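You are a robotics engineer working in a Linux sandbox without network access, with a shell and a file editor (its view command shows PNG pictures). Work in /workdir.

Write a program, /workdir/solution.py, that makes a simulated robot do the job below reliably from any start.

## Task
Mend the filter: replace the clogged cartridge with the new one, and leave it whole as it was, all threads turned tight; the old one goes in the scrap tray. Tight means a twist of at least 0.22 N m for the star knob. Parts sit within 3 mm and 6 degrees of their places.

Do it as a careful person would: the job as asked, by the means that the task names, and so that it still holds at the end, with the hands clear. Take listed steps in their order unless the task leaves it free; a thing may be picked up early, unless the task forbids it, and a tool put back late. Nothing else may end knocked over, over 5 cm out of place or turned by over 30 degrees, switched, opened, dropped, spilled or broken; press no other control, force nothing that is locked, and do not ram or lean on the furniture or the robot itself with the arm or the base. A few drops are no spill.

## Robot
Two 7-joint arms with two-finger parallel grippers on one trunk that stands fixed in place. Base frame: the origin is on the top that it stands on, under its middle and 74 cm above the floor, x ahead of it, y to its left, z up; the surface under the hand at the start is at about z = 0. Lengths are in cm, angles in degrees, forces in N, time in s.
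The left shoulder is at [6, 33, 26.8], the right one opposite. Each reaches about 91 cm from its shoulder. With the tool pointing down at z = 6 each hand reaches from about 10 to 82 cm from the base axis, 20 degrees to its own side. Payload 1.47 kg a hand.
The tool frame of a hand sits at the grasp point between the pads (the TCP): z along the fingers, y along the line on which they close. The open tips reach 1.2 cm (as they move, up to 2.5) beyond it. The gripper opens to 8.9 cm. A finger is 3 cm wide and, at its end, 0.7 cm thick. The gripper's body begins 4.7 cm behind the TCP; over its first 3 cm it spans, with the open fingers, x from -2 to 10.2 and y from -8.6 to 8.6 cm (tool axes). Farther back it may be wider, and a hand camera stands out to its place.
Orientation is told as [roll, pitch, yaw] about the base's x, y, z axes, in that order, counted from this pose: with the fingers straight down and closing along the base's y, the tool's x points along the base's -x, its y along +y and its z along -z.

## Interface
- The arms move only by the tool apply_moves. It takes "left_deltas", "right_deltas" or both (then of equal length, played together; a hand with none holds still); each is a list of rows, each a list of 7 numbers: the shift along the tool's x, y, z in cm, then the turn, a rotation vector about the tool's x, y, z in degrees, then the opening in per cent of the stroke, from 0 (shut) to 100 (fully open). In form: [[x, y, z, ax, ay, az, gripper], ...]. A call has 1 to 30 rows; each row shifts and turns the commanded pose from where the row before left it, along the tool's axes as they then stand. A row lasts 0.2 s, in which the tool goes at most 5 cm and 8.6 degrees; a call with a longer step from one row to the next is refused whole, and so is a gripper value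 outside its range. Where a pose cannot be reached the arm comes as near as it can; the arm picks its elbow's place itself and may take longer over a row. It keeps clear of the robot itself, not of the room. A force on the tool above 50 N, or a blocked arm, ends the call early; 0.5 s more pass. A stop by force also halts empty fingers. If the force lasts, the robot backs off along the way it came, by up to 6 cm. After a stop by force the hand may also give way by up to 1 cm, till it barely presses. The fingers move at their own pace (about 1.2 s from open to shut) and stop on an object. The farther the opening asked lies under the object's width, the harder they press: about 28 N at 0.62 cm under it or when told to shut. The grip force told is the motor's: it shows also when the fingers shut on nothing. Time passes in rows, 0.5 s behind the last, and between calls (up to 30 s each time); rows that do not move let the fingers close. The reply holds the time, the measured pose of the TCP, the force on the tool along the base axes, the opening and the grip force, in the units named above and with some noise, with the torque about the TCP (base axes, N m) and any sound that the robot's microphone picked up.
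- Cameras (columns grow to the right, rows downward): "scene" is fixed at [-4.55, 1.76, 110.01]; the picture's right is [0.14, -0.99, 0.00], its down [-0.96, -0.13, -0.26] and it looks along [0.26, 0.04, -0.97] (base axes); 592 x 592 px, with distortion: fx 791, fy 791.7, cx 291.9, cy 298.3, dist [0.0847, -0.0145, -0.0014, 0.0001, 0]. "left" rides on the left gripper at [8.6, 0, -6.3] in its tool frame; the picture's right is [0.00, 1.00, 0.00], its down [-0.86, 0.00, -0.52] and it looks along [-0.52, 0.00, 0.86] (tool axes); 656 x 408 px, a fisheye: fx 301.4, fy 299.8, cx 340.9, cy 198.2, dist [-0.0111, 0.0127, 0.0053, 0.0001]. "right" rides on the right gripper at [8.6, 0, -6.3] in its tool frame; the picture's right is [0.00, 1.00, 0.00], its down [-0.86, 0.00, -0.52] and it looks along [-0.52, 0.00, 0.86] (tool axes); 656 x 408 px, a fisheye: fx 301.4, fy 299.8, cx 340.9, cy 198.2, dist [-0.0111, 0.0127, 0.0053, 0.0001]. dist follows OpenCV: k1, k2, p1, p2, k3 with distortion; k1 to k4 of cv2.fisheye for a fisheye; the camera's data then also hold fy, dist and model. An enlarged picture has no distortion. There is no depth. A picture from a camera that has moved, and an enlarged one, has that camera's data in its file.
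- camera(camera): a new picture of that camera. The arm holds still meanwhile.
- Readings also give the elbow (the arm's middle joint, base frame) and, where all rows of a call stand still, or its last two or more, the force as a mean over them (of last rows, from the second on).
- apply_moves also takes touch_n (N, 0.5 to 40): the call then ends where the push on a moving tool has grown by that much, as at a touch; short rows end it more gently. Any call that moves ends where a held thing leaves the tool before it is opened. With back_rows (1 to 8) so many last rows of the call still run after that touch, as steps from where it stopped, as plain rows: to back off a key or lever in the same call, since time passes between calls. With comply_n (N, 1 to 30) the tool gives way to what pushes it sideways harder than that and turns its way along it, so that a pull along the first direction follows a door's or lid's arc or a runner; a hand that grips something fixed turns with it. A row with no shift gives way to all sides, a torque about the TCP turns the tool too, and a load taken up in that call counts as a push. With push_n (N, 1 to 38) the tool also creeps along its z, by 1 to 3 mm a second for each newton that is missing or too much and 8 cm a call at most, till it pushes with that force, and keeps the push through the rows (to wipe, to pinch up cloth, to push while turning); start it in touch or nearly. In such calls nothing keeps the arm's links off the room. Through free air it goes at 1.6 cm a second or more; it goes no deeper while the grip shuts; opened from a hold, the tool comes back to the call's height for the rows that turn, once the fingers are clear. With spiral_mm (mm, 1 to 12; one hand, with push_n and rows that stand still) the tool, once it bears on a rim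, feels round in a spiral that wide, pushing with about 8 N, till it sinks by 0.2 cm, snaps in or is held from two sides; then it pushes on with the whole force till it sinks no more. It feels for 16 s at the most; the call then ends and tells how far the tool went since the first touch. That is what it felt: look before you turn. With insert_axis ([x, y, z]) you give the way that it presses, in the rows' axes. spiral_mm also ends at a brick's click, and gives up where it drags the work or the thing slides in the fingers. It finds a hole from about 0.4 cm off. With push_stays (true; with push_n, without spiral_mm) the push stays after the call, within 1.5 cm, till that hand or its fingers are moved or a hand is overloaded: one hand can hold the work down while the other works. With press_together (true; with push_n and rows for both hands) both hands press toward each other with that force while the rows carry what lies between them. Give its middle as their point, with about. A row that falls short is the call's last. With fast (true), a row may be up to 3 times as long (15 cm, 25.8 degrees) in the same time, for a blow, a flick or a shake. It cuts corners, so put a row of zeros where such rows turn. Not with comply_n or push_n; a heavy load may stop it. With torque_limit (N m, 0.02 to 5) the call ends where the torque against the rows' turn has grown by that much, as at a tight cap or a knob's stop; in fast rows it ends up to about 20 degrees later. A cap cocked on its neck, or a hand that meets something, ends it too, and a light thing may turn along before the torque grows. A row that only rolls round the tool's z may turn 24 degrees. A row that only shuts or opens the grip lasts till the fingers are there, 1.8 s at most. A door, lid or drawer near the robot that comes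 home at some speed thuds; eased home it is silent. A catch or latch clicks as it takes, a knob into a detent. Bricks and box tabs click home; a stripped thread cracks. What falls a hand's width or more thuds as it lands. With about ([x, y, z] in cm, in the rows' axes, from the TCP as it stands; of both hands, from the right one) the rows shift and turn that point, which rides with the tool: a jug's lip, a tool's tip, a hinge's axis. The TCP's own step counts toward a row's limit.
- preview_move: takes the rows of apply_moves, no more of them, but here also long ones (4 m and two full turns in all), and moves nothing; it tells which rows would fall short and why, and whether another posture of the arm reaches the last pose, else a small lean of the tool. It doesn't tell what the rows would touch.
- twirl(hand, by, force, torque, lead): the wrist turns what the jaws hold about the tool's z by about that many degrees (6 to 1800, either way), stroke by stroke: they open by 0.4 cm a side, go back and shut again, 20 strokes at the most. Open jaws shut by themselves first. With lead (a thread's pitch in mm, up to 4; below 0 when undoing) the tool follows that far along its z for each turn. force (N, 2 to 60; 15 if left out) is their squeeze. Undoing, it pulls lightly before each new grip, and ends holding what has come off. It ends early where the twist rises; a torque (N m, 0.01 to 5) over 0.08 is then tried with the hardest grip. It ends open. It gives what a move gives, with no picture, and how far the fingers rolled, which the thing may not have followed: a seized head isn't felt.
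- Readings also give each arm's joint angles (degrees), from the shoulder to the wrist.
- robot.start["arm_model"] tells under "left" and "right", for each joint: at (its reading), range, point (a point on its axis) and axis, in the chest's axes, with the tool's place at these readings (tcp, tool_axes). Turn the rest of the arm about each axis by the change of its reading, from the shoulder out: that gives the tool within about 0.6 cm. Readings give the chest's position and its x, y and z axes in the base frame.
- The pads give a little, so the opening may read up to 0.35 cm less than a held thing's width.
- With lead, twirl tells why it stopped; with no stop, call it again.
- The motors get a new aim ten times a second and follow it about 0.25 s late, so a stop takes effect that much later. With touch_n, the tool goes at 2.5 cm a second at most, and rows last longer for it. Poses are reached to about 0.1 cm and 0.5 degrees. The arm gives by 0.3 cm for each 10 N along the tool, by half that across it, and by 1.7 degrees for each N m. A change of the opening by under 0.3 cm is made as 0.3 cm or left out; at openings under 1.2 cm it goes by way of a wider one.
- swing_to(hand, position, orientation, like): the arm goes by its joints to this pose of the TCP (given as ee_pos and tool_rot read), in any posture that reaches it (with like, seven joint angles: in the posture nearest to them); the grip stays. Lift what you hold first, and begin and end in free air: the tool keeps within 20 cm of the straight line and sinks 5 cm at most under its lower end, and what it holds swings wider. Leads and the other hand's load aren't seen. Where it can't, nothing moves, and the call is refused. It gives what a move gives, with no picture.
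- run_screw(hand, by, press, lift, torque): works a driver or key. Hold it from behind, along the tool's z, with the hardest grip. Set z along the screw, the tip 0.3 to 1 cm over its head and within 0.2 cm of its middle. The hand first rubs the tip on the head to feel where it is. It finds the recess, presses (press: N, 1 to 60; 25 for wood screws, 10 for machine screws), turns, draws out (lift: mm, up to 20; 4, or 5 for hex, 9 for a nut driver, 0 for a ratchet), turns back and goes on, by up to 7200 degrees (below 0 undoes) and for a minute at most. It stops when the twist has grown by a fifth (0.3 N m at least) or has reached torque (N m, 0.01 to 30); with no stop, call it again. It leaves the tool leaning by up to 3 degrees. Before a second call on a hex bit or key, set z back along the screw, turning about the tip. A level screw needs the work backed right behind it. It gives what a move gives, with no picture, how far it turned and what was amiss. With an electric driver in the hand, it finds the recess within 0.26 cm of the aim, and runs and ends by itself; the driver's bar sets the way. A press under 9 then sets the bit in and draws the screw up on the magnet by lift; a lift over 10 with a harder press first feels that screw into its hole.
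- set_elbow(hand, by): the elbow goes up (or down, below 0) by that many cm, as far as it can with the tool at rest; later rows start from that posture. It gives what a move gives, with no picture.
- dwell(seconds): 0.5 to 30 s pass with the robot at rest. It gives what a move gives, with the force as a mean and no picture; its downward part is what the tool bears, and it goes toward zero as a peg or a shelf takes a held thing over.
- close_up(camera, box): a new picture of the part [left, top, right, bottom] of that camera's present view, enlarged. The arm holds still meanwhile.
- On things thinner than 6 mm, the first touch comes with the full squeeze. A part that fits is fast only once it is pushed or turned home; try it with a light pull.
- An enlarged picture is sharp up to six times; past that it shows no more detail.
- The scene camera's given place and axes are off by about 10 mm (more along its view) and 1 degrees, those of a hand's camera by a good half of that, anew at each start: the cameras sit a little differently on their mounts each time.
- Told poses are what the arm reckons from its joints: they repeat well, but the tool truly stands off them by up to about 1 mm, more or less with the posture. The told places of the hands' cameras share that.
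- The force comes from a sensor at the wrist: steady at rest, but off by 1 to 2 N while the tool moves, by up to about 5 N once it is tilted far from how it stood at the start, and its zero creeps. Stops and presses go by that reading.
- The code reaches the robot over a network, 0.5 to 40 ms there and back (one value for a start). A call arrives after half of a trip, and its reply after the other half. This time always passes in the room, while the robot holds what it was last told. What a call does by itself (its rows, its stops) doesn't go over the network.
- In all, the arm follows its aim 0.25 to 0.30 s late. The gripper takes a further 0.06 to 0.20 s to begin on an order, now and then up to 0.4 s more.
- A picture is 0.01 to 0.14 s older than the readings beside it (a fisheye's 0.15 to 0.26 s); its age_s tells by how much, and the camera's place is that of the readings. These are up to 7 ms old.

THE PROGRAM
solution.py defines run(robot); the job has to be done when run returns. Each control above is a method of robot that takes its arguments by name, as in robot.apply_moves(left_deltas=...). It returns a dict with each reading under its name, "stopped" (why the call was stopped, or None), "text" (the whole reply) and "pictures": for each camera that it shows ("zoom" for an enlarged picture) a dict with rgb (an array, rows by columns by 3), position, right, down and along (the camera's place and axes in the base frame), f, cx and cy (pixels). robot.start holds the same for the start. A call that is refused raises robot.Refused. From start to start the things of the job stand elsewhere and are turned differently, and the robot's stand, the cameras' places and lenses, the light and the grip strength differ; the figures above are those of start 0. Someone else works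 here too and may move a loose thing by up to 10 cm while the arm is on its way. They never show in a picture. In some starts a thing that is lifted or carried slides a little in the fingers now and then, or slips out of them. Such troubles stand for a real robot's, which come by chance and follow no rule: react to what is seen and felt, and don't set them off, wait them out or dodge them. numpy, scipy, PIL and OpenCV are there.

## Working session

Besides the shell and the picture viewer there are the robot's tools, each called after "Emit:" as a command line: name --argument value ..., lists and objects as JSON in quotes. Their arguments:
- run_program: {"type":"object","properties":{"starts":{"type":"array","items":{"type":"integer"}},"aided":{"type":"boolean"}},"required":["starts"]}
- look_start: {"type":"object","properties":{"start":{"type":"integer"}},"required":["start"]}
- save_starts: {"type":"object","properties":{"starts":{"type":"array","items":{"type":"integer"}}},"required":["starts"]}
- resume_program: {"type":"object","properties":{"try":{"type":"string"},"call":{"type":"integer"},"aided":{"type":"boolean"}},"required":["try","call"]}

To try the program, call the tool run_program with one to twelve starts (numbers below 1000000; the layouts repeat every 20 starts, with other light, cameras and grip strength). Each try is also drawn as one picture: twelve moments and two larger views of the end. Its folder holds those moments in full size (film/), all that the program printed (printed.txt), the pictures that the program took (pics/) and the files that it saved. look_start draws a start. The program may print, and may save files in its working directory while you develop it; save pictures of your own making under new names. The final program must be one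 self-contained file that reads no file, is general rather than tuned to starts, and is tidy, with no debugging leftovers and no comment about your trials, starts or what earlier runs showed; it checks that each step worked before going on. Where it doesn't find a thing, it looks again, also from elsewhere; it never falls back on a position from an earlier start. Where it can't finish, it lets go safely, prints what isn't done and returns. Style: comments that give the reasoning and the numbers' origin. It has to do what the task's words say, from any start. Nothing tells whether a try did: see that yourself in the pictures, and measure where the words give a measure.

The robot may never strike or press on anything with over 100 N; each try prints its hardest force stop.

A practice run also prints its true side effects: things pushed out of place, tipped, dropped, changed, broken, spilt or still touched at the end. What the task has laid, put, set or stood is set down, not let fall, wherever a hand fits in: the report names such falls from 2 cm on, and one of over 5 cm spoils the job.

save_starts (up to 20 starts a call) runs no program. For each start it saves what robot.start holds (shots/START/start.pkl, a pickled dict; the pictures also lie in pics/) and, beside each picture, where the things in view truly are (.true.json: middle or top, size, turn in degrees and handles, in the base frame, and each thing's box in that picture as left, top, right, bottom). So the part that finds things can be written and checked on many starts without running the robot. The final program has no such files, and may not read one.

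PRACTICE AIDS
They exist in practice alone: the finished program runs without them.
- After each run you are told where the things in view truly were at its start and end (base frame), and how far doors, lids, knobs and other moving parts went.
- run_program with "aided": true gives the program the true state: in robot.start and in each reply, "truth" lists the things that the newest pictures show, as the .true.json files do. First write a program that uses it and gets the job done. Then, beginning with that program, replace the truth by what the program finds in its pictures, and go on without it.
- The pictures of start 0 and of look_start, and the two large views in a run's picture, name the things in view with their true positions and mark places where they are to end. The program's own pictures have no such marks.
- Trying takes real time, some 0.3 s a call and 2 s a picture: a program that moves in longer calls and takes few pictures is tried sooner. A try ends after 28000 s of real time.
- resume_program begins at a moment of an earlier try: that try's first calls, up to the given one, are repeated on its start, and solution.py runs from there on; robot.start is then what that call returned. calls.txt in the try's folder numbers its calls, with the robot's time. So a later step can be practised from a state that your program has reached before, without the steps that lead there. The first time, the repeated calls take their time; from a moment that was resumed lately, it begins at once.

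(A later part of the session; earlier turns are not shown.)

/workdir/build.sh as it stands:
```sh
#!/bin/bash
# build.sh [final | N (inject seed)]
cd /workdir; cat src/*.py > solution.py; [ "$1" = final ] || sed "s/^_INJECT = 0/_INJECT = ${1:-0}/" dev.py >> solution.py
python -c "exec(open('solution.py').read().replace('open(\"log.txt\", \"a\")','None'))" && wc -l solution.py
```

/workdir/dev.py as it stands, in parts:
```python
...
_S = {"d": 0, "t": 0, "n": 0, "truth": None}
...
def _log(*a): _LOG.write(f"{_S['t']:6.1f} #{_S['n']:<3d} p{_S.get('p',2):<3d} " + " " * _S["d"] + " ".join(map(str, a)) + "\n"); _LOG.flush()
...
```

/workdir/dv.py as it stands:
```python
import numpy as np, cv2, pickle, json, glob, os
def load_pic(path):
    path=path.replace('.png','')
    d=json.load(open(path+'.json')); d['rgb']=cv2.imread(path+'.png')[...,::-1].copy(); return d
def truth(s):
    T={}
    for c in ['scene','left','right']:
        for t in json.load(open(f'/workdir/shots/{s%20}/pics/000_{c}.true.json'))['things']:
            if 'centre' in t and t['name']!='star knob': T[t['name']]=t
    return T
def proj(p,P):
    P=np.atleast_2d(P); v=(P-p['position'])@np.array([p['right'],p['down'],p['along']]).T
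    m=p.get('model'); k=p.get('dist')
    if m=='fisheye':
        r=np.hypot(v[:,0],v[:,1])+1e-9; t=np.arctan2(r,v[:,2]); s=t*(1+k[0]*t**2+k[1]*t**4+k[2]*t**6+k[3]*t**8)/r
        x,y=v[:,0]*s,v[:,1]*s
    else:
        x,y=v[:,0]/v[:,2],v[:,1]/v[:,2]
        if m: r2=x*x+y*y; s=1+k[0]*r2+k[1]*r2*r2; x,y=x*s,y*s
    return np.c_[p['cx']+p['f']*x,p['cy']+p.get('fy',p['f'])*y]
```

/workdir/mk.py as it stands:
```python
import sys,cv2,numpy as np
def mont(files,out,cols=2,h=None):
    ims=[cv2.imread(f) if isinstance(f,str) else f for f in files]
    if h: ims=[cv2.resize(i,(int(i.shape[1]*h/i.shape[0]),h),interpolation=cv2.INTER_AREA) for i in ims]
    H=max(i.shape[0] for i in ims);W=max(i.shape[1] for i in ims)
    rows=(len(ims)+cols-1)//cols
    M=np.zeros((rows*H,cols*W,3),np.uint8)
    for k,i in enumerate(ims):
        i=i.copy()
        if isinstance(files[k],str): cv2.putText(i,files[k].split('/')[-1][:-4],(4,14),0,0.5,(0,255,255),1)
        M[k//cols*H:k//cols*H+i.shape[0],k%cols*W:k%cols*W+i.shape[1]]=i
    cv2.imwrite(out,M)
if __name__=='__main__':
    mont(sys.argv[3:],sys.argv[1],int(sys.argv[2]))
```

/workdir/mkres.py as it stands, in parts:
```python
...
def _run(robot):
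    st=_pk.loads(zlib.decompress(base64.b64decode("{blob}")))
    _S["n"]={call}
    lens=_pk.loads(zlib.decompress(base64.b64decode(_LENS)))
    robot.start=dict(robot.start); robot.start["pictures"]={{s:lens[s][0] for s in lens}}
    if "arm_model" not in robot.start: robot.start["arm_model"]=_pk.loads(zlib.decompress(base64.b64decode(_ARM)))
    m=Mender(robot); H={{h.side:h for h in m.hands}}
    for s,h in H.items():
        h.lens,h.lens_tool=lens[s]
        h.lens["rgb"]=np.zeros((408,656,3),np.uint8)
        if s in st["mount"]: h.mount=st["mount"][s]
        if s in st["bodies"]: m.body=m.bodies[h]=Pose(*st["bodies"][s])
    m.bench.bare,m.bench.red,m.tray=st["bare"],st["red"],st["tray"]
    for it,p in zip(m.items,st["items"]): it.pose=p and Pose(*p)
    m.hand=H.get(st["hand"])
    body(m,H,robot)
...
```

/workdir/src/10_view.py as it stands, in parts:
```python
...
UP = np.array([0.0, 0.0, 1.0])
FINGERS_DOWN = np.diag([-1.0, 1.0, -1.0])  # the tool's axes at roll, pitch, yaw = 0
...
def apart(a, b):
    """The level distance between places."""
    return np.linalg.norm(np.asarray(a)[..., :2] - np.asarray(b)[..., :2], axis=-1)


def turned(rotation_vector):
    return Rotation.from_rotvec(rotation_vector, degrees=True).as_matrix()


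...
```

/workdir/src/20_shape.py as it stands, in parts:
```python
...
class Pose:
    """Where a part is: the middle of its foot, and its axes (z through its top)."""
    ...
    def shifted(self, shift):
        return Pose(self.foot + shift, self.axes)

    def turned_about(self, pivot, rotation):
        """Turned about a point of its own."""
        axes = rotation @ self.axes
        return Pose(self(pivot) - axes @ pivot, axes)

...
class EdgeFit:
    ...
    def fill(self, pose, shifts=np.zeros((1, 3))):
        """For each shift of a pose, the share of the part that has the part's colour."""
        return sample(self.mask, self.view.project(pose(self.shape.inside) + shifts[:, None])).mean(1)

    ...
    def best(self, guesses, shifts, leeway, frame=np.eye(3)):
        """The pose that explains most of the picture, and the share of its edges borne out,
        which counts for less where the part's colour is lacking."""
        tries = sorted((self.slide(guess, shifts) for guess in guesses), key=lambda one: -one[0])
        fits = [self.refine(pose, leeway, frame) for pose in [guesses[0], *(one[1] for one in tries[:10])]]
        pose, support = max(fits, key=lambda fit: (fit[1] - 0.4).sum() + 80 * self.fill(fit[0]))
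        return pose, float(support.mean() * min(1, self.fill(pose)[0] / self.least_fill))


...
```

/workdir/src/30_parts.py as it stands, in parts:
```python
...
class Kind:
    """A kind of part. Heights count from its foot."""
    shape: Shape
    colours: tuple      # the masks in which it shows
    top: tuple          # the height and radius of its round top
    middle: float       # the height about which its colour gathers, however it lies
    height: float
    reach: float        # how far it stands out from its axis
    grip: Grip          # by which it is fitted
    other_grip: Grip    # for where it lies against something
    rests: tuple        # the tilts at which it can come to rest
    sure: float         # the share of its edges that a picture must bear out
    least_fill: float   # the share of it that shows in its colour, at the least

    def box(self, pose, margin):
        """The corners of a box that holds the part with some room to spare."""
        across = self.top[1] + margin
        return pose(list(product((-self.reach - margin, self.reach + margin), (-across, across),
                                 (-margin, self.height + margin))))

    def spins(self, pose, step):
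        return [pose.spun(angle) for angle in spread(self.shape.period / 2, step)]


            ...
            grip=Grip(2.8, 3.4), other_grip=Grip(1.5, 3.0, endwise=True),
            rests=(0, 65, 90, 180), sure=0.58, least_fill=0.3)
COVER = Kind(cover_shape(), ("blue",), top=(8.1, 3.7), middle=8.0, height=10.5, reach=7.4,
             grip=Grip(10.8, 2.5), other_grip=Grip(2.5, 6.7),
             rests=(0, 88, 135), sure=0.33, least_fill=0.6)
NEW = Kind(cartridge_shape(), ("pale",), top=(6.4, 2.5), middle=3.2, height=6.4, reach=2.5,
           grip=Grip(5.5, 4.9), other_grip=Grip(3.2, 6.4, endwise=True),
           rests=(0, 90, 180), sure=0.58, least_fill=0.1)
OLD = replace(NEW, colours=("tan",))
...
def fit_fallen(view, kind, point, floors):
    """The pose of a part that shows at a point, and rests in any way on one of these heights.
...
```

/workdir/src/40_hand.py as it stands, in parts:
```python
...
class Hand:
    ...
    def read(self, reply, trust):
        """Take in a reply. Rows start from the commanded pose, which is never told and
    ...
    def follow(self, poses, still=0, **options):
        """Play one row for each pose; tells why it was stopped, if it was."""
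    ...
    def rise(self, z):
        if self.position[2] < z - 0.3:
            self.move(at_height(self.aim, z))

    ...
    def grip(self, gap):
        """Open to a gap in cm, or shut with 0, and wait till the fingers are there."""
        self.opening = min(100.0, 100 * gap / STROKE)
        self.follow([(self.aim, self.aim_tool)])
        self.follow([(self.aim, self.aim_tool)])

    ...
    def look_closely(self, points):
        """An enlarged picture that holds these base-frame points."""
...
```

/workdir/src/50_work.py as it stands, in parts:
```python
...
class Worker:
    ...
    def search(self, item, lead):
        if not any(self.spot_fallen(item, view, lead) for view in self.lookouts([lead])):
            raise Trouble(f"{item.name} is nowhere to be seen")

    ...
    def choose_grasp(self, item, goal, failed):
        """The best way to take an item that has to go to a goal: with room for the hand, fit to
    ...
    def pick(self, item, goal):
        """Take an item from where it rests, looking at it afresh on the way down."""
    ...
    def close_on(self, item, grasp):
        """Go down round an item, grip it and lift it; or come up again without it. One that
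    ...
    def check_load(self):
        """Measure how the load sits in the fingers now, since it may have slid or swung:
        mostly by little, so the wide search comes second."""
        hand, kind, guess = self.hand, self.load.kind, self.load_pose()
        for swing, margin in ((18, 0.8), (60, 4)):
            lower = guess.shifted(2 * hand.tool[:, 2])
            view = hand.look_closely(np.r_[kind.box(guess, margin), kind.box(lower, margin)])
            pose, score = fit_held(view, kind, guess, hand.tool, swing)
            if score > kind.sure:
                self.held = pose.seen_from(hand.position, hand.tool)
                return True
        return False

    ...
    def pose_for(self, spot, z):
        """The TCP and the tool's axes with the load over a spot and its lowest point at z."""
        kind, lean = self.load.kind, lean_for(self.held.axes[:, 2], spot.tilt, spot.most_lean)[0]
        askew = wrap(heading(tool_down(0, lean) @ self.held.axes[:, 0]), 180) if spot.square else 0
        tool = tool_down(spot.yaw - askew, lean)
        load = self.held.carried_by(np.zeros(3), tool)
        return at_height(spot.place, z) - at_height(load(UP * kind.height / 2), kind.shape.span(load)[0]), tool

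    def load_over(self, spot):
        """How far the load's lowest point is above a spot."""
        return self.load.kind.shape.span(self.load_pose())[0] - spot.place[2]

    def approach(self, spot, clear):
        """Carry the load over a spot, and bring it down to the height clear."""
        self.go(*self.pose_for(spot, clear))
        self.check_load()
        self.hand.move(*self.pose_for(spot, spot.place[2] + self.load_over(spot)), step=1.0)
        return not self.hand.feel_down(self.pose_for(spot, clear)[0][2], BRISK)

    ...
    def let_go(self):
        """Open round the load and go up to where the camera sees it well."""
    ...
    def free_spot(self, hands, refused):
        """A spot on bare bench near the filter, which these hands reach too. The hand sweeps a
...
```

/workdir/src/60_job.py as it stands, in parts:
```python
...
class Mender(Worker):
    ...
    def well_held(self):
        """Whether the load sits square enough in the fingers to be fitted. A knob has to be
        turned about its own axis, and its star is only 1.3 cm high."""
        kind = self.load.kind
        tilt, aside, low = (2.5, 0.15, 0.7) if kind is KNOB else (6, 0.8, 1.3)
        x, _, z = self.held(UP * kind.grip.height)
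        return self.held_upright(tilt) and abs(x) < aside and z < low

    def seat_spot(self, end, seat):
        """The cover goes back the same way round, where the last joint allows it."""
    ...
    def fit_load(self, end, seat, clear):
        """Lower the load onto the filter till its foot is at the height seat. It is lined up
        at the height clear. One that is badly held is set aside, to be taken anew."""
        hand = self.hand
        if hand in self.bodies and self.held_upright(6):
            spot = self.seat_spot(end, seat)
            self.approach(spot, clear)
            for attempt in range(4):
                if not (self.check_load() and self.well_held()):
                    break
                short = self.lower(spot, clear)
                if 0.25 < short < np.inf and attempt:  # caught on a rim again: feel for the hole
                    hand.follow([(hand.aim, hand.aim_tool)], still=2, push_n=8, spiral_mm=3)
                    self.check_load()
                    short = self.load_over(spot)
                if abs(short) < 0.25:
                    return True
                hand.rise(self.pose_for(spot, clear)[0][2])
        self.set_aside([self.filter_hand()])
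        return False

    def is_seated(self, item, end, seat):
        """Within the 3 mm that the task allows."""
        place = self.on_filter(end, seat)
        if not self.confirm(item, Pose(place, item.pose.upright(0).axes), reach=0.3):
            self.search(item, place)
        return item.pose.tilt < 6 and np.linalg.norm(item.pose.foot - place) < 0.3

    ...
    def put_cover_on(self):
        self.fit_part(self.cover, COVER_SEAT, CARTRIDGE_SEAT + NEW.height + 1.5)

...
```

View /workdir/v/a.png

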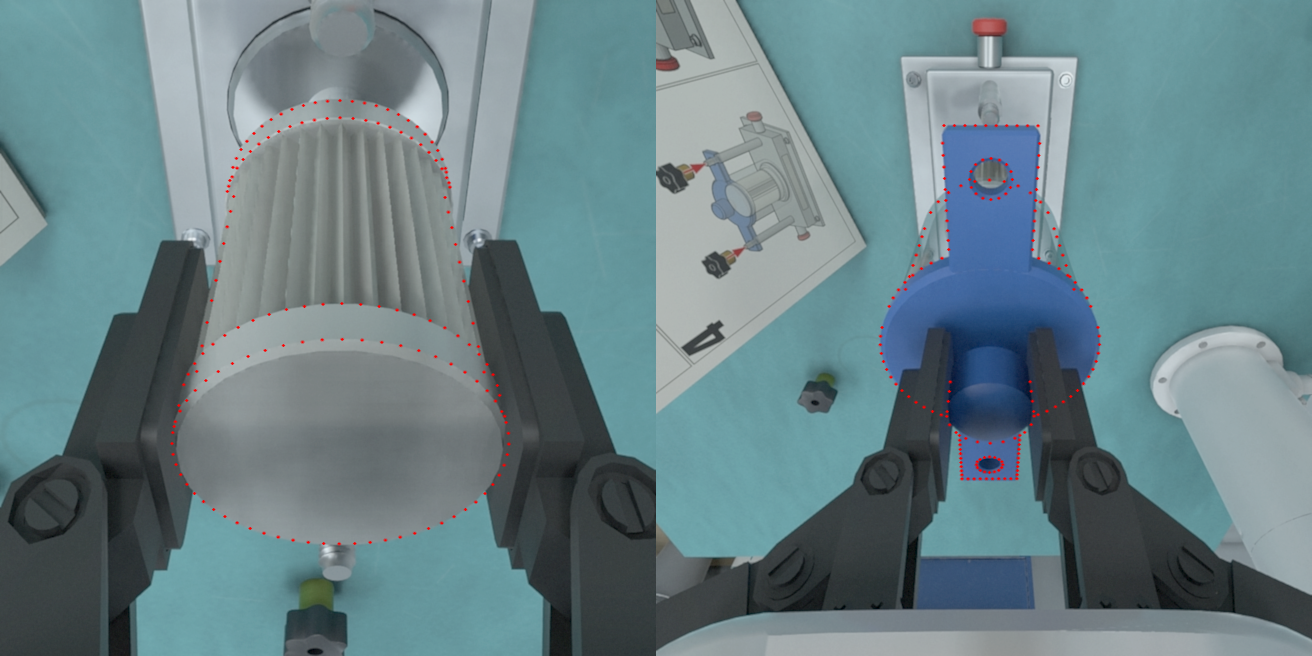

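```bash
cd /workdir && python - <<'E'
s=open('src/20_shape.py').read()
s=s.replace('''        """The pose that explains most of the picture, and the share of its edges borne out,
        which counts for less where the part's colour is lacking."""''','''        """The pose that explains most of the picture, and the share of its edges borne out;
        none counts where the part's colour is lacking."""''')
s=s.replace("float(support.mean() * min(1, self.fill(pose)[0] / self.least_fill))","float(support.mean() * (self.fill(pose)[0] >= self.least_fill))")
open('src/20_shape.py','w').write(s)
s=open('src/30_parts.py').read()
s=s.replace("least_fill=0.6","least_fill=0.5").replace("least_fill=0.1","least_fill=0")
s=s.replace("# the share of it that shows in its colour, at the least","# the share of it that shows in its colour, even in the hand's shadow")
open('src/30_parts.py','w').write(s)
s=open('src/50_work.py').read()
s=s.replace('''        for swing, margin in ((18, 0.8), (60, 4)):
            lower = guess.shifted(2 * hand.tool[:, 2])
            view = hand.look_closely(np.r_[kind.box(guess, margin), kind.box(lower, margin)])
''','''        for swing in (18, 60):
            poses = [guess.turned_about(UP * kind.grip.height, turned(hand.tool[:, 1] * share * (swing - 18)))
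                     for share in (-1, 1)] + [guess, guess.shifted(2 * hand.tool[:, 2])]
            view = hand.look_closely(np.concatenate([kind.box(pose, 0.8) for pose in poses]))
''')
open('src/50_work.py','w').write(s)
E
cat > e6.py <<'E'

def trial(m,h,item,end,seat,clear,offs):
    m.load=item; h.load_width=item.kind.grip.width; h.opening=0
    m.held=Pose([0,0,item.kind.grip.height],FINGERS_DOWN); m.check_load()
    s0=m.seat_spot(end,seat)
    def tr():
        T=[t for t in h.reply['truth'] if 'centre' in t and t['name']=={'the new cartridge':'cartridge','the cover':'filter cover'}.get(item.name,'star knob')]
        t=min(T,key=lambda t:apart(t['centre'],h.position)) if T else None
        return t and (t['centre'],t['tilt'])
    for off in offs:
        spot=replace(s0,place=s0.place+[*off,0]); m.check_load()
        short=m.lower(spot,clear); o=f'TRIAL {off} short {short:.2f} true {tr()} f {h.reply[h.side+"_force"]}'
        if short>0.25:
            t=_S['t']; st=h.follow([(h.aim,h.aim_tool)],still=2,push_n=10,spiral_mm=3); m.check_load()
            o+=f' -> {m.load_over(spot):.2f} in {_S["t"]-t:.0f}s true {tr()} f {h.reply[h.side+"_force"]} | {st}'
        _log(o)
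        h.rise(m.pose_for(spot,clear)[0][2])
OFFS=[(0.12,0),(0,-0.12),(-0.2,0),(0,0.2),(0.3,0),(0,-0.3)]
def body(m,H,robot):
    h=m.hand=H['left']
    trial(m,h,m.new,0,3.0,6.5,OFFS)
    m.fit_load(0,3.0,6.5); m.let_go(); m.is_seated(m.new,0,3.0)
    m.pick(m.cover,m.body.foot); m.approach(m.seat_spot(0,2.4),10.9)
    trial(m,h,m.cover,0,2.4,10.9,OFFS)
    m.fit_load(0,2.4,10.9); m.let_go(); m.is_seated(m.cover,0,2.4)
    m.pick(m.knobs[1],m.body.foot); m.approach(m.seat_spot(1,11.2),14)
    trial(m,h,m.knobs[1],1,11.2,14,OFFS)
E
sed -i 's/    m=Mender(robot); H=/    robot.start["pictures"]["scene"]={{"position":[_S["n"]]}}; m=Mender(robot); H=/' mkres.py
python mkres.py 023_start0 304 e6.py
```

```text
(no output)
```

Emit:
resume_program --try "023_start0" --call 304 --aided true

```text
start 0: the program crashed; ended at 939 s after 89 calls; force stops 0; side effects: none; picture: runs/024_start0/film.png
truly, at the start (base frame, cm): cartridge middle [34.2, 32.8, 3.2], turned 28.0 degrees; filter cover middle [29.0, 12.0, 7.7], turned -90.0 degrees; star knob middle [29.0, 18.2, 12.0], turned -90.0 degrees; star knob middle [29.0, 5.8, 12.0], turned -90.0 degrees; clogged cartridge middle [29.0, 12.0, 6.2], turned -90.0 degrees; scrap tray top [21.6, -13.9, 0.4], turned -72.0 degrees; leaflet middle [54.5, 0.7, 13.3], turned -73.0 degrees; scrap tray middle [21.6, -13.9, 1.5], turned -72.0 degrees
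truly, at the end (base frame, cm): cartridge middle [42.0, 45.0, 3.2], turned 49.0 degrees; filter cover middle [59.9, 34.0, 5.3], turned 1.0 degrees; star knob middle [45.9, 33.9, 1.5], turned -180.0 degrees; star knob middle [30.0, 44.0, 1.5], turned -156.0 degrees; clogged cartridge middle [22.0, -14.1, 3.6], turned -122.0 degrees; scrap tray top [21.6, -13.9, 0.4], turned -72.0 degrees; white strainer block middle [25.5, -80.5, 0.7], turned -90.0 degrees
Traceback (most recent call last):
  File "solution.py", line 1684, in run
    try: _run(_Robot(robot))
         ~~~~^^^^^^^^^^^^^^^
  File "solution.py", line 1705, in _run
    body(m,H,robot)
    ~~~~^^^^^^^^^^^
  File "solution.py", line 1729, in body
    m.fit_load(0,3.0,6.5); m.let_go(); m.is_seated(m.new,0,3.0)
                           ~~~~~~~~^^
  File "solution.py", line 1611, in g
    try: r = f(*a, **k)
             ~^^^^^^^^^
  File "solution.py", line 1191, in let_go
    hand, item, gap = self.hand, self.load, self.hand.load_width + SPARE
                                            ~~~~~~~~~~~~~~~~~~~~~^~~~~~~
TypeError: unsupported operand type(s) for +: 'NoneType' and 'float'
```

```bash
cd /workdir && grep -h "TRIAL\|Traceback\|Error\|is_seated" runs/024*/log.txt | cut -c17-420 | sed 's/; the commanded pose is now the measured one//'
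```

```text
 TRIAL (0.12, 0) short 0.05 true ([29.1, 12.0, 6.2], 0) f [-1.3, -0.2, 0.7]
 TRIAL (0, -0.12) short 1.41 true ([29.0, 11.8, 7.6], 1) f [-1.0, 0.8, 0.6] -> 0.02 in 4s true ([29.0, 11.9, 6.2], 1) f [-0.8, 0.2, 0.5] | stopped in row 3 (left hand): it sank and bears again, or is held from two sides
 TRIAL (-0.2, 0) short 1.06 true ([28.9, 12.0, 7.2], 0) f [2.0, 1.4, -0.7] -> -0.00 in 13s true ([29.0, 11.9, 6.3], 2) f [-0.9, -0.3, 1.4] | stopped in row 3 (left hand): it sank and bears again, or is held from two sides
 TRIAL (0, 0.2) short 0.05 true ([29.0, 12.1, 6.3], 1) f [-0.8, -2.8, 0.1]
 TRIAL (0.3, 0) short 1.55 true ([29.3, 12.0, 7.7], 0) f [-0.8, 0.1, 0.3] -> 0.00 in 4s true ([29.0, 12.0, 6.2], 0) f [-0.6, 0.1, 0.5] | stopped in row 3 (left hand): it sank and bears again, or is held from two sides
 TRIAL (0, -0.3) short 1.49 true ([29.1, 11.7, 7.7], 0) f [-0.8, 0.5, 0.7] -> -0.00 in 4s true ([29.0, 11.9, 6.3], 1) f [-0.8, 0.1, 0.6] | stopped in row 3 (left hand): it sank and bears again, or is held from two sides
 !! let_go TypeError unsupported operand type(s) for +: 'NoneType' and 'float'
 Traceback (most recent call last):
,3.0,6.5); m.let_go(); m.is_seated(m.new,0,3.0)
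ported operand type(s) for +: 'NoneType' and 'float'
```

```bash
cd /workdir && ./lg 024_start0 150 | grep -E "check_load|fh|well_held|fit_load" | cut -c8- | sed -n '20,44p'; python - <<'E'
s=open('e6.py').read()
a=s.index("    trial(m,h,m.new"); b=s.index("    trial(m,h,m.cover")
s=s[:a]+s[b:]
s=s.replace("m.fit_load(0,2.4,10.9); m.let_go(); m.is_seated(m.cover,0,2.4)","m.put_cover_on()")
open('e7.py','w').write(s)
E
python mkres.py 023_start0 355 e7.py
```

```text
#338 p12  check_load() -> True held P[-0.6, -0.01, 5.46] tilt 174.9 spin -180 lean 5.0 gap 4.88
#344 p13  fh 0.76 
#344 p13  check_load() -> True held P[-0.52, -0.02, 5.44] tilt 175.4 spin -179 lean 4.6 gap 4.88
#347 p14  fh 0.77 
#347 p14  check_load() -> True held P[-0.48, -0.03, 5.45] tilt 175.7 spin -179 lean 4.3 gap 4.88
#352 p15  fh 0.80 
#352 p15  check_load() -> True held P[-0.5, -0.05, 5.41] tilt 175.9 spin -179 lean 4.1 gap 4.88
#355 p16  fh 0.72 
#355 p16  check_load() -> True held P[-0.56, -0.03, 5.44] tilt 175.3 spin -179 lean 4.7 gap 4.88
#358 p17  fh 0.78 
#358 p17  check_load() -> True held P[-0.54, -0.02, 5.49] tilt 175.4 spin -179 lean 4.6 gap 4.88
#365 p18  fh 0.75 
#365 p18  check_load() -> True held P[-0.53, -0.06, 5.42] tilt 175.5 spin -179 lean 4.5 gap 4.88
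#368 p19  fh 0.74 
#368 p19  check_load() -> True held P[-0.73, -0.02, 5.44] tilt 173.8 spin -179 lean 6.2 gap 4.88
#369 p19  fit_load(0, 3.00, 6.50)
#378 p21  fh 0.81 
#378 p21  check_load() -> True held P[-0.64, -0.01, 5.43] tilt 173.8 spin -179 lean 6.2 gap 4.88
#382 p22  fh 0.82 
#382 p22  check_load() -> True held P[-0.62, 0.03, 5.43] tilt 173.9 spin -179 lean 6.1 gap 4.88
#388 p23  fh 0.85 
#388 p23  check_load() -> True held P[-0.61, 0.0, 5.42] tilt 173.7 spin -179 lean 6.2 gap 4.88
#393 p24  fit_load -> False 
_load(0,3.0,6.5); m.let_go(); m.is_seated(m.new,0,3.0)
```

Emit:
resume_program --try "023_start0" --call 355 --aided true

```text
start 0: the program ran to its end; ended at 1245 s after 226 calls; force stops 0; side effects: rinse knob1 is still touched; picture: runs/025_start0/film.png
truly, at the start (base frame, cm): cartridge middle [34.2, 32.8, 3.2], turned 28.0 degrees; filter cover middle [29.0, 12.0, 7.7], turned -90.0 degrees; star knob middle [29.0, 18.2, 12.0], turned -90.0 degrees; star knob middle [29.0, 5.8, 12.0], turned -90.0 degrees; clogged cartridge middle [29.0, 12.0, 6.2], turned -90.0 degrees; scrap tray top [21.6, -13.9, 0.4], turned -72.0 degrees; leaflet middle [54.5, 0.7, 13.3], turned -73.0 degrees; scrap tray middle [21.6, -13.9, 1.5], turned -72.0 degrees
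truly, at the end (base frame, cm): cartridge middle [29.0, 11.9, 6.2], turned -61.0 degrees; filter cover middle [29.1, 12.0, 7.7], turned 90.0 degrees; star knob middle [45.9, 33.9, 1.5], turned -180.0 degrees; star knob middle [29.0, 5.7, 15.3], turned 97.0 degrees; clogged cartridge middle [22.0, -14.1, 3.6], turned -122.0 degrees; scrap tray top [21.6, -13.9, 0.4], turned -72.0 degrees; leaflet middle [54.5, 0.7, 13.3], turned -73.0 degrees; scrap tray middle [21.6, -13.9, 1.5], turned -72.0 degrees; white strainer block middle [25.5, -80.5, 0.7], turned -90.0 degrees
```

```bash
cd /workdir && grep -h "TRIAL\|Traceback\|Error\|is_seated" runs/025*/log.txt | cut -c17-420 | sed 's/; the commanded pose is now the measured one//'
```

```text
 TRIAL (0.12, 0) short 1.69 true ([29.3, 12.2, 9.5], 1) f [-0.8, 0.4, 0.5] -> -0.14 in 6s true ([29.0, 12.1, 7.7], 0) f [-0.8, 0.4, 1.0] | stopped in row 3 (left hand): it sank and bears again, or is held from two sides
 TRIAL (0, -0.12) short 1.64 true ([29.1, 11.9, 9.4], 1) f [-0.8, 0.1, -1.0] -> -0.16 in 4s true ([29.0, 12.0, 7.7], 0) f [-1.3, 0.5, 0.8] | stopped in row 3 (left hand): it sank and bears again, or is held from two sides
 TRIAL (-0.2, 0) short -0.12 true ([29.0, 12.0, 7.7], 0) f [-0.3, -0.8, 0.1]
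 TRIAL (0, 0.2) short 1.55 true ([29.1, 12.2, 9.4], 0) f [-1.0, -1.1, 0.4] -> -0.15 in 6s true ([29.0, 12.0, 7.7], 0) f [-0.7, 0.3, 1.0] | stopped in row 3 (left hand): it sank and bears again, or is held from two sides
 TRIAL (0.3, 0) short 1.68 true ([29.4, 11.9, 9.4], 0) f [-0.5, 0.1, 0.4] -> -0.21 in 6s true ([29.0, 12.1, 7.6], 0) f [-1.0, -0.1, 0.7] | stopped in row 3 (left hand): it sank and bears again, or is held from two sides
 TRIAL (0, -0.3) short 1.66 true ([29.1, 11.7, 9.4], 0) f [-0.5, 0.2, -0.7] -> -0.20 in 6s true ([29.0, 12.0, 7.6], 0) f [-0.8, 0.2, 0.8] | stopped in row 3 (left hand): it sank and bears again, or is held from two sides
  is_seated(cover, 0, 2.40) -> True 
 TRIAL (0.12, 0) short 0.11 true ([29.0, 5.8, 12.7], 0) f [-3.7, -0.7, 1.7]
 TRIAL (0, -0.12) short 0.08 true ([29.0, 5.8, 12.7], 0) f [-0.5, 0.2, 1.0]
 TRIAL (-0.2, 0) short 0.10 true ([29.0, 5.8, 12.7], 0) f [5.3, 0.5, -0.6]
 TRIAL (0, 0.2) short 0.11 true ([29.0, 5.9, 12.8], 4) f [-0.6, -0.1, 0.5]
 TRIAL (0.3, 0) short 0.33 true ([29.3, 5.9, 13.0], 0) f [-0.8, 0.3, 1.0] -> 0.08 in 8s true ([29.0, 5.8, 12.7], 0) f [-1.0, 0.1, 0.9] | stopped in row 3 (left hand): it sank and bears again, or is held from two sides
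 TRIAL (0, -0.3) short 0.35 true ([29.1, 5.5, 13.0], 1) f [-0.7, 0.5, 0.8] -> 0.08 in 10s true ([29.0, 5.8, 12.7], 0) f [-0.7, 0.0, 0.7] | stopped in row 3 (left hand): it sank and bears again, or is held from two sides
```

```bash
cd /workdir && python - <<'E'
s=open('src/60_job.py').read()
a=s.index("            for attempt in range(4):"); b=s.index("                hand.rise(self.pose_for(spot, clear)[0][2])")
s=s[:a]+'''            for _ in range(3):
                if not (self.check_load() and self.well_held()):
                    break
                short = self.lower(spot, clear)
                if 0.2 < short < np.inf:  # on a rim: the fits leave about 1 mm, as does the arm's play
                    hand.follow([(hand.aim, hand.aim_tool)], still=2, push_n=10, spiral_mm=3)
                    self.check_load()
                    short = self.load_over(spot)
                if -0.5 < short < 0.25:
                    return True
'''+s[b:]
open('src/60_job.py','w').write(s)
E
./build.sh 1
cat > ev <<'E'
#!/bin/bash
# events of a run number
for d in /workdir/runs/$1_start*; do r=$(basename $d); echo "== $r $(tail -1 $d/log.txt | cut -c1-60)"; /workdir/lg $r ${2:-150} | grep -E "INJECT|STOP|SOUND|PRINT|search\(|search_tray\(|well_held\(\) -> False|check_load\(\) -> False|fit_load -> False|set_down -> False|is_seated.*False|close_on.*False|Traceback|!! (swing|pick|fd)" | grep -v "it sank and bears" | head -${3:-14}; done
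E
cat > rc <<'E'
#!/bin/bash
# recovery story of one try
/workdir/lg $1 400 | cut -c8- | grep -E "INJECT|STOP|SOUND|PRINT|search\(|fit_fallen| fl |choose_grasp|close_on|free_spot|check_load\(\) -> False|well_held\(\) -> False|fit_load ->|set_down ->|set_aside ->|is_seated|is_in_tray|Traceback|!! (pick|search)|Error" | sed 's/choose_grasp([^)]*)[^>]*>/cg/; s/free_spot(.*) -> S/free /; s/fit_fallen(\([^)]*\), (\([^)]*\)))/ff[\2]/; s/close_on(.*) ->/close/; s/; the commanded.*//; s/  */ /g; s/ p[0-9]* / /' | sed -n "${2:-1,200}p" | cut -c1-${3:-170}
E
chmod +x rc
```

```text
1687 solution.py
```

Emit:
run_program --starts '[0,2,3]' --aided true

```text
start 0: the program ran to its end; ended at 1753 s after 666 calls; force stops 0; side effects: none; picture: runs/026_start0/film.png
truly, at the start (base frame, cm): cartridge middle [34.2, 32.8, 3.2], turned 28.0 degrees; filter cover middle [29.0, 12.0, 7.7], turned -90.0 degrees; star knob middle [29.0, 18.2, 12.0], turned -90.0 degrees; star knob middle [29.0, 5.8, 12.0], turned -90.0 degrees; clogged cartridge middle [29.0, 12.0, 6.2], turned -90.0 degrees; scrap tray top [21.6, -13.9, 0.4], turned -72.0 degrees; leaflet middle [54.5, 0.7, 13.3], turned -73.0 degrees; scrap tray middle [21.6, -13.9, 1.5], turned -72.0 degrees
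truly, at the end (base frame, cm): cartridge middle [29.0, 12.0, 6.2], turned -61.0 degrees; filter cover middle [29.0, 11.9, 7.7], turned -90.0 degrees; star knob middle [29.0, 18.2, 12.0], turned -72.0 degrees; star knob middle [29.0, 5.8, 12.0], turned -66.0 degrees; clogged cartridge middle [22.0, -15.1, 3.6], turned -124.0 degrees; scrap tray top [21.6, -13.9, 0.4], turned -72.0 degrees; white strainer block middle [25.5, -80.5, 0.7], turned -90.0 degrees

start 2: the program ran to its end; ended at 204 s after 116 calls; force stops 0; side effects: none; picture: runs/026_start2/film.png
truly, at the start (base frame, cm): cartridge middle [23.3, 11.6, 3.2], turned -44.0 degrees; filter cover middle [29.0, -3.0, 7.7], turned -90.0 degrees; star knob middle [29.0, 3.2, 12.0], turned -90.0 degrees; star knob middle [29.0, -9.2, 12.0], turned -90.0 degrees; clogged cartridge middle [29.0, -3.0, 6.2], turned -90.0 degrees; scrap tray top [33.7, -29.1, 0.4], turned -92.0 degrees; leaflet middle [59.2, -13.3, 13.3], turned -98.0 degrees; scrap tray middle [33.7, -29.1, 1.5], turned -92.0 degrees
truly, at the end (base frame, cm): cartridge middle [23.3, 11.6, 3.2], turned -44.0 degrees; filter cover middle [29.0, -3.0, 7.7], turned -90.0 degrees; star knob middle [29.0, 3.2, 12.0], turned -90.0 degrees; star knob middle [29.0, -9.2, 12.0], turned -90.0 degrees; clogged cartridge middle [29.0, -3.0, 6.2], turned -90.0 degrees; scrap tray top [33.7, -29.1, 0.4], turned -92.0 degrees
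Stopped: the first knob is not on its stud. Not done: take the first knob off; take the second knob off; take the cover off; put the clogged cartridge in the tray; seat the new cartridge; put the cover on; screw the second knob on; screw the first knob on; turn both knobs tight.

start 3: the program ran to its end; ended at 1224 s after 523 calls; force stops 0; side effects: rinse clogged was dropped, not set down; picture: runs/026_start3/film.png
truly, at the start (base frame, cm): cartridge middle [36.2, 16.7, 3.2], turned 149.0 degrees; filter cover middle [24.0, 7.0, 7.7], turned -90.0 degrees; star knob middle [24.0, 13.2, 12.0], turned -90.0 degrees; star knob middle [24.0, 0.8, 12.0], turned -90.0 degrees; clogged cartridge middle [24.0, 7.0, 6.2], turned -90.0 degrees; scrap tray top [19.9, -18.3, 0.4], turned -101.0 degrees; leaflet middle [56.8, 10.9, 13.3], turned -84.0 degrees; scrap tray middle [19.9, -18.3, 1.5], turned -101.0 degrees
truly, at the end (base frame, cm): cartridge middle [24.7, 7.4, 6.8], turned 112.0 degrees; filter cover middle [32.0, 30.9, 5.3], turned -5.0 degrees; star knob middle [36.0, -5.1, 1.5], turned 127.0 degrees; star knob middle [59.1, -25.9, 1.5], turned -10.0 degrees; clogged cartridge middle [20.2, -16.9, 3.6], turned -72.0 degrees; scrap tray top [19.9, -18.3, 0.4], turned -101.0 degrees; white strainer block middle [20.5, -85.5, 0.7], turned -90.0 degrees
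Stopped: the new cartridge cannot be gripped. Not done: seat the new cartridge; put the cover on; screw the second knob on; screw the first knob on; turn both knobs tight.
```

```bash
cd /workdir && ./rc 026_start0; echo; ./lg 026_start2 | tail -12; echo; ./rc 026_start3
```

```text
#121 free ([46.0, 34.0, 0.0] yaw -179 tilt 0 most 30) 
#146 set_down -> True 
#146 set_aside -> True 
#165 free ([30.0, 44.0, 0.0] yaw -155 tilt 0 most 30) 
#175 INJECT the second knob
#177 search(second, [29.95, 43.89, 7.84])
#183 ff[0] -> (P[31.89, 38.54, 2.85] tilt 178.5 spin -47, 0.84) TRUE star k off [0.07, -0.09, -0.15] tilt 180
#183 cg G(left h2.8 turn 100 lean -15) 
#191 fl (P[31.91, 38.51, 3.05] tilt 177.3 spin -48, 0.52) TRUE star k off [0.09, -0.03, 0.05] tilt 180
#191 search(second, [31.86, 38.5, 0.85])
#197 ff[0] -> (P[31.92, 38.55, 3.08] tilt 179.4 spin 13, 0.88) TRUE star k off [0.1, -0.05, 0.08] tilt 180
#197 cg G(left h2.8 turn 280 lean 0) 
#203 fl (P[31.89, 38.63, 2.97] tilt 178.8 spin 13, 0.79) TRUE star k off [0.1, -0.0, -0.03] tilt 180
#214 close False 
#214 cg G(left h2.8 turn 140 lean -25) 
#222 fl (P[32.82, 37.88, 2.6] tilt 175.0 spin -8, 0.00) TRUE cartri off [-1.25, 5.11, -2.09] tilt 0
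#222 search(second, [31.9, 38.59, 0.97])
#228 ff[0] -> (P[33.08, 46.3, 2.96] tilt 179.4 spin 6, 0.86) TRUE star k off [0.07, -0.08, -0.04] tilt 180
#228 cg G(left h2.8 turn 220 lean -25) 
#235 fl (P[33.03, 46.37, 2.92] tilt 177.6 spin 7, 0.81) TRUE star k off [-0.02, -0.08, -0.08] tilt 180
#243 close True 
#245 free ([54.0, 55.0, 0.0] yaw -155 tilt 90 most 65) 
#271 fl (P[51.78, 53.75, 0.89] tilt 65.7 spin 26, 0.88) TRUE star k off [0.01, 0.04, 0.01] tilt 65
#271 set_down -> True 
#271 set_aside -> False 
#271 cg G(left h2.8 turn 180 lean 0) 
#279 fl (P[51.74, 53.78, 0.95] tilt 66.3 spin 25, 0.87) TRUE star k off [-0.01, 0.06, 0.05] tilt 65
#289 close True 
#291 free ([54.0, 55.0, 0.0] yaw -155 tilt 0 most 65) 
#316 set_down -> True 
#316 set_aside -> True 
#316 cg G(left h10.8 turn 180 lean 0) 
#331 close True 
#331 free ([29.0, 47.0, 0.0] yaw -149 tilt 0 most 30) 
#352 set_down -> True 
#352 set_aside -> True 
#352 cg G(left h5.5 turn 140 lean 0) 
#369 close True 
#386 INJECT the clogged cartridge
#396 set_down -> True 
#399 is_in_tray([21.99, -15.06, 3.61]) -> True 
#399 cg G(left h5.5 turn 180 lean 0) 
#414 close True 
#428 fit_load -> True 
#433 is_seated(new, 0, 3.00) -> True 
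#433 cg G(left h10.8 turn 180 lean 0) 
#448 close True 
#450 INJECT the cover
#450 SOUND heard: thud
#452 search(cover, [29.06, 43.87, 25.87])
#458 ff[0] -> (P[28.8, 46.17, -0.16] tilt 1.3 spin 28, 0.65) TRUE filter off [0.0, 0.03, -0.21] tilt 0
#458 cg G(left h10.8 turn 180 lean 0) 
#464 fl (P[28.85, 46.13, -0.09] tilt 0.6 spin 28, 0.75) TRUE filter off [0.0, 0.02, -0.14] tilt 0
#474 close True 
#490 fit_load -> True 
#495 is_seated(cover, 0, 2.40) -> True 
#495 cg G(left h2.8 turn 200 lean 0) 
#512 close True 
#524 fit_load -> True 
#531 is_seated(second, 1, 10.50) -> True 
#531 cg G(left h2.8 turn 180 lean 0) 
#547 close True 
#548 INJECT the first knob
#548 SOUND heard: thud, thud
#550 search(first, [45.91, 34.07, 23.11])
#556 ff[0] -> (P[44.79, 51.46, 0.87] tilt 87.7 spin 88, 0.61) TRUE star k off [-0.16, 0.35, -0.77] tilt 90
#556 cg G(left h2.8 turn 180 lean -25) 
#564 fl (P[45.01, 51.14, 1.75] tilt 90.2 spin 85, 0.89) TRUE star k off [0.13, 0.03, 0.04] tilt 90
#570 close True 
#572 free ([58.0, 35.0, 0.0] yaw -178 tilt 0 most 65) 
#595 set_down -> True 
#595 set_aside -> True 
#595 fit_load -> False 
#595 cg G(left h2.8 turn 180 lean 0) 
#613 close True 
#628 fit_load -> True 
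#634 is_seated(first, -1, 10.50) -> True 
#648 is_seated(second, 1, 10.50) -> True 
#664 is_seated(first, -1, 10.50) -> True 

 180.1 #103 p25  elbow [22.1, -11.8, 31.2, 109.1, 6.5, 81.2, 129.3]
 181.1 #105 p26  spot_tray(.) -> True [34.0, -31.0, 0.4]
 181.1 #105 p26  unscrew(-1)
 181.1 #105 p26  park(left)
 184.4 #106 p26  swing([14.28, 63.91, 38.0], tool(-105)) [14.23, 63.92, 37.96] gap 8.89
 194.5 #109 p26  elbow [0.7, -13.7, 53.3, 124.8, 12.4, 63.8, -42.0]
 199.0 #114 p27  fit_standing(rise=1.00) -> (P[28.84, 3.27, 10.56] spin 30, 0.00) 
 199.0 #114 p27  !! unscrew Trouble the first knob is not on its stud
 199.0 #114 p27  PRINT Stopped: the first knob is not on its stud. Not done: take the first knob off; take the second knob off; take the cover off; put the clogged cartri
 199.0 #114 p27  park(right)
 204.2 #116 p27  swing([14.28, -63.91, 38.0], tool(105)) [14.43, -63.92, 37.97] gap 4.99
 204.2 #116 p27  END cpu 9.776648273

#127 free ([36.0, -5.0, 0.0] yaw 128 tilt 0 most 30) 
#129 INJECT the first knob
#129 SOUND heard: thud
#131 search(first, [28.96, -1.61, 23.03])
#140 ff[0] -> (P[34.34, -21.37, 0.34] tilt 59.0 spin -71, 0.79) TRUE star k off [-0.04, -0.49, -0.39] tilt 65
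#140 cg G(right h2.8 turn 180 lean 0) 
#147 fl (P[34.25, -20.8, 0.94] tilt 66.0 spin -73, 0.88) TRUE star k off [-0.15, -0.01, 0.05] tilt 65
#156 close True 
#158 free ([59.0, -26.0, 0.0] yaw -172 tilt 0 most 65) 
#184 set_down -> True 
#184 set_aside -> True 
#202 free ([36.0, -5.0, 0.0] yaw 128 tilt 0 most 30) 
#229 set_down -> True 
#229 set_aside -> True 
#229 cg G(left h10.8 turn 0 lean 0) 
#249 INJECT the cover
#249 close True 
#249 free ([32.0, 31.0, 0.0] yaw 176 tilt 0 most 30) 
#272 set_down -> True 
#272 set_aside -> True 
#272 cg G(right h5.5 turn 240 lean 0) 
#290 close True 
#299 INJECT the clogged cartridge
#299 SOUND heard: thud
#301 search(clogged, [20.02, -17.03, 16.98])
#307 ff[0] -> (P[19.98, -16.91, 0.48] tilt 0.9 spin -2, 0.79) TRUE clogge off [-0.07, 0.0, 0.08] tilt 0
#307 cg G(right h5.5 turn 200 lean 0) 
#327 close True 
#352 set_down -> True 
#355 is_in_tray([20.09, -16.98, 3.58]) -> True 
#355 cg G(left h5.5 turn 100 lean 0) 
#376 close True 
#383 INJECT the new cartridge
#385 search(new, [24.02, 7.22, 16.8])
#392 ff[0, 2.70, 5.00] -> (P[28.08, 9.87, 7.32] tilt 88.1 spin 178, 0.50) TRUE cartri off [0.08, 2.36, 0.52] tilt 19
#394 ff[0, 2.70, 5.00] -> (P[27.83, 9.15, 3.03] tilt 87.5 spin 179, 0.59) TRUE cartri off [-0.16, 1.59, -3.73] tilt 19
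#394 cg G(left h5.5 turn 180 lean -25) 
#399 cg G(left h3.2 turn 90 lean 0) 
#409 fl (P[20.85, 10.34, 3.32] tilt 93.1 spin -0, 0.33) TRUE cartri off [-0.76, 2.74, -3.75] tilt 19
#409 search(new, [24.64, 9.19, 3.17])
#415 ff[0, 2.70, 5.00] -> (P[28.17, 10.58, 7.04] tilt 87.5 spin -176, 0.50) TRUE cartri off [0.18, 2.78, 0.29] tilt 19
#417 ff[0, 2.70, 5.00] -> (P[28.18, 10.57, 6.99] tilt 87.2 spin -176, 0.51) TRUE cartri off [0.19, 2.76, 0.25] tilt 19
#419 ff[0, 2.70, 5.00] -> (P[22.39, 5.46, 1.49] tilt 90.0 spin -112, 0.46) TRUE cartri off [-3.58, -5.12, -5.41] tilt 19
#424 ff[0, 2.70, 5.00] -> (P[21.31, 14.84, 1.89] tilt 86.1 spin -90, 0.66) TRUE cartri off [-3.51, 4.05, -4.79] tilt 19
#424 cg G(left h5.5 turn 180 lean -15) 
#430 cg G(left h5.5 turn 180 lean -25) 
#436 cg G(left h3.2 turn 270 lean 0) 
#444 fl (P[22.44, 7.2, 2.24] tilt 96.6 spin 93, 0.31) TRUE cartri off [-2.42, 2.88, -4.92] tilt 17
#444 search(new, [21.29, 11.65, 2.11])
#450 ff[0, 2.70, 5.00] -> (P[27.49, 10.69, 7.32] tilt 84.9 spin 176, 0.32) TRUE cartri off [-0.39, 3.41, 0.8] tilt 17
#452 ff[0, 2.70, 5.00] -> (P[25.22, 8.32, 2.96] tilt 2.3 spin -8, 0.79) TRUE cartri off [0.61, 0.72, -0.65] tilt 17
#452 cg G(left h5.5 turn 140 lean 0) 
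#458 fl (P[25.72, 8.02, 3.72] tilt 1.1 spin 20, 0.35) TRUE cartri off [1.01, 0.46, 0.12] tilt 17
#458 search(new, [25.31, 8.22, 6.15])
#464 ff[0, 2.70, 5.00] -> (P[28.2, 8.51, 6.25] tilt 86.3 spin 176, 0.49) TRUE cartri off [0.31, 1.21, -0.34] tilt 17
#466 ff[0, 2.70, 5.00] -> (P[28.26, 8.37, 7.15] tilt 86.1 spin 178, 0.52) TRUE cartri off [0.37, 0.99, 0.57] tilt 17
#468 ff[0, 2.70, 5.00] -> (P[22.25, 2.61, 7.68] tilt 90.3 spin -5, 0.42) TRUE cartri off [0.74, -5.16, 0.87] tilt 17
#473 ff[0, 2.70, 5.00] -> (P[21.22, 14.82, 1.92] tilt 87.3 spin -90, 0.64) TRUE cartri off [-3.47, 4.13, -4.73] tilt 17
#473 cg G(left h5.5 turn 180 lean -15) 
#478 cg G(left h5.5 turn 0 lean 0) 
#485 cg G(left h3.2 turn 270 lean 0) 
#492 fl (P[21.78, 7.36, 2.27] tilt 90.0 spin 91, 0.33) TRUE cartri off [-2.96, 3.15, -4.53] tilt 16
#492 search(new, [21.23, 11.63, 2.07])
#499 ff[0, 2.70, 5.00] -> (P[21.37, 10.54, 7.84] tilt 90.1 spin -1, 0.38) TRUE cartri off [-0.13, 3.08, 1.03] tilt 16
#501 ff[0, 2.70, 5.00] -> (P[25.18, 8.02, 4.35] tilt 2.1 spin -3, 0.59) TRUE cartri off [0.57, 0.55, 0.75] tilt 16
#501 cg G(left h5.5 turn 100 lean 0) 
#507 fl (P[25.42, 7.65, 4.17] tilt 2.4 spin 15, 0.49) TRUE cartri off [0.84, 0.32, 0.57] tilt 16
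#507 search(new, [25.27, 7.95, 7.55])
#513 ff[0, 2.70, 5.00] -> (P[25.53, 7.99, 3.06] tilt 2.7 spin -2, 0.54) TRUE cartri off [0.68, 0.58, -0.54] tilt 16
#515 ff[0, 2.70, 5.00] -> (P[28.18, 8.02, 6.11] tilt 86.9 spin 176, 0.52) TRUE cartri off [0.29, 0.82, -0.51] tilt 16
#517 ff[0, 2.70, 5.00] -> (P[28.36, 2.34, 7.19] tilt 86.8 spin -177, 0.51) TRUE cartri off [0.47, -5.22, 0.57] tilt 16
#522 ff[0, 2.70, 5.00] -> (P[28.0, 5.23, 3.01] tilt 89.6 spin -180, 0.59) TRUE cartri off [0.1, -2.18, -3.76] tilt 16
#522 !! pick Trouble the new cartridge cannot be gripped
#522 PRINT Stopped: the new cartridge cannot be gripped. Not done: seat the new cartridge; put the cover on; screw the second knob on; screw the first knob on; turn both 
```

```bash
cd /workdir && ./lg 026_start0 150 | sed -n '/#203/,/#214/p' | cut -c8-; sed -n '204,215p' runs/026_start0/calls.txt | cut -c1-200; python - <<'E'
import glob,re
from mk import mont
def pic(run,call):
    P=sorted(glob.glob(f'runs/{run}/pics/*.png'))
    for l in open(f'runs/{run}/log.txt'):
        m=re.search(rf'#{call} +p(\d+)',l)
        if m: return P[int(m[1])]
mont([pic('026_start0',191),pic('026_start0',203),pic('026_start2',114),pic('026_start3',392),pic('026_start3',424),pic('026_start3',458)],'v/a.png',3,420)
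E
```

```text
#203 p41  fl (P[31.89, 38.63, 2.97] tilt 178.8 spin 13, 0.79) TRUE star k off [0.1, -0.0, -0.03] tilt 180
#205 p41  fd(2.59, 0.50) -> False [31.93, 38.5, 2.51] gap 5.79
#214 p41  close_on(second, G(left h2.8 turn 280 lean 0)) -> False 
204 696.6 s apply_moves
205 700.1 s apply_moves
206 701.1 s apply_moves
207 702.0 s apply_moves
208 703.0 s apply_moves
209 704.0 s apply_moves
210 705.5 s apply_moves
211 706.2 s apply_moves
212 707.8 s apply_moves
213 708.6 s apply_moves
214 709.9 s apply_moves
215 712.4 s apply_moves
```

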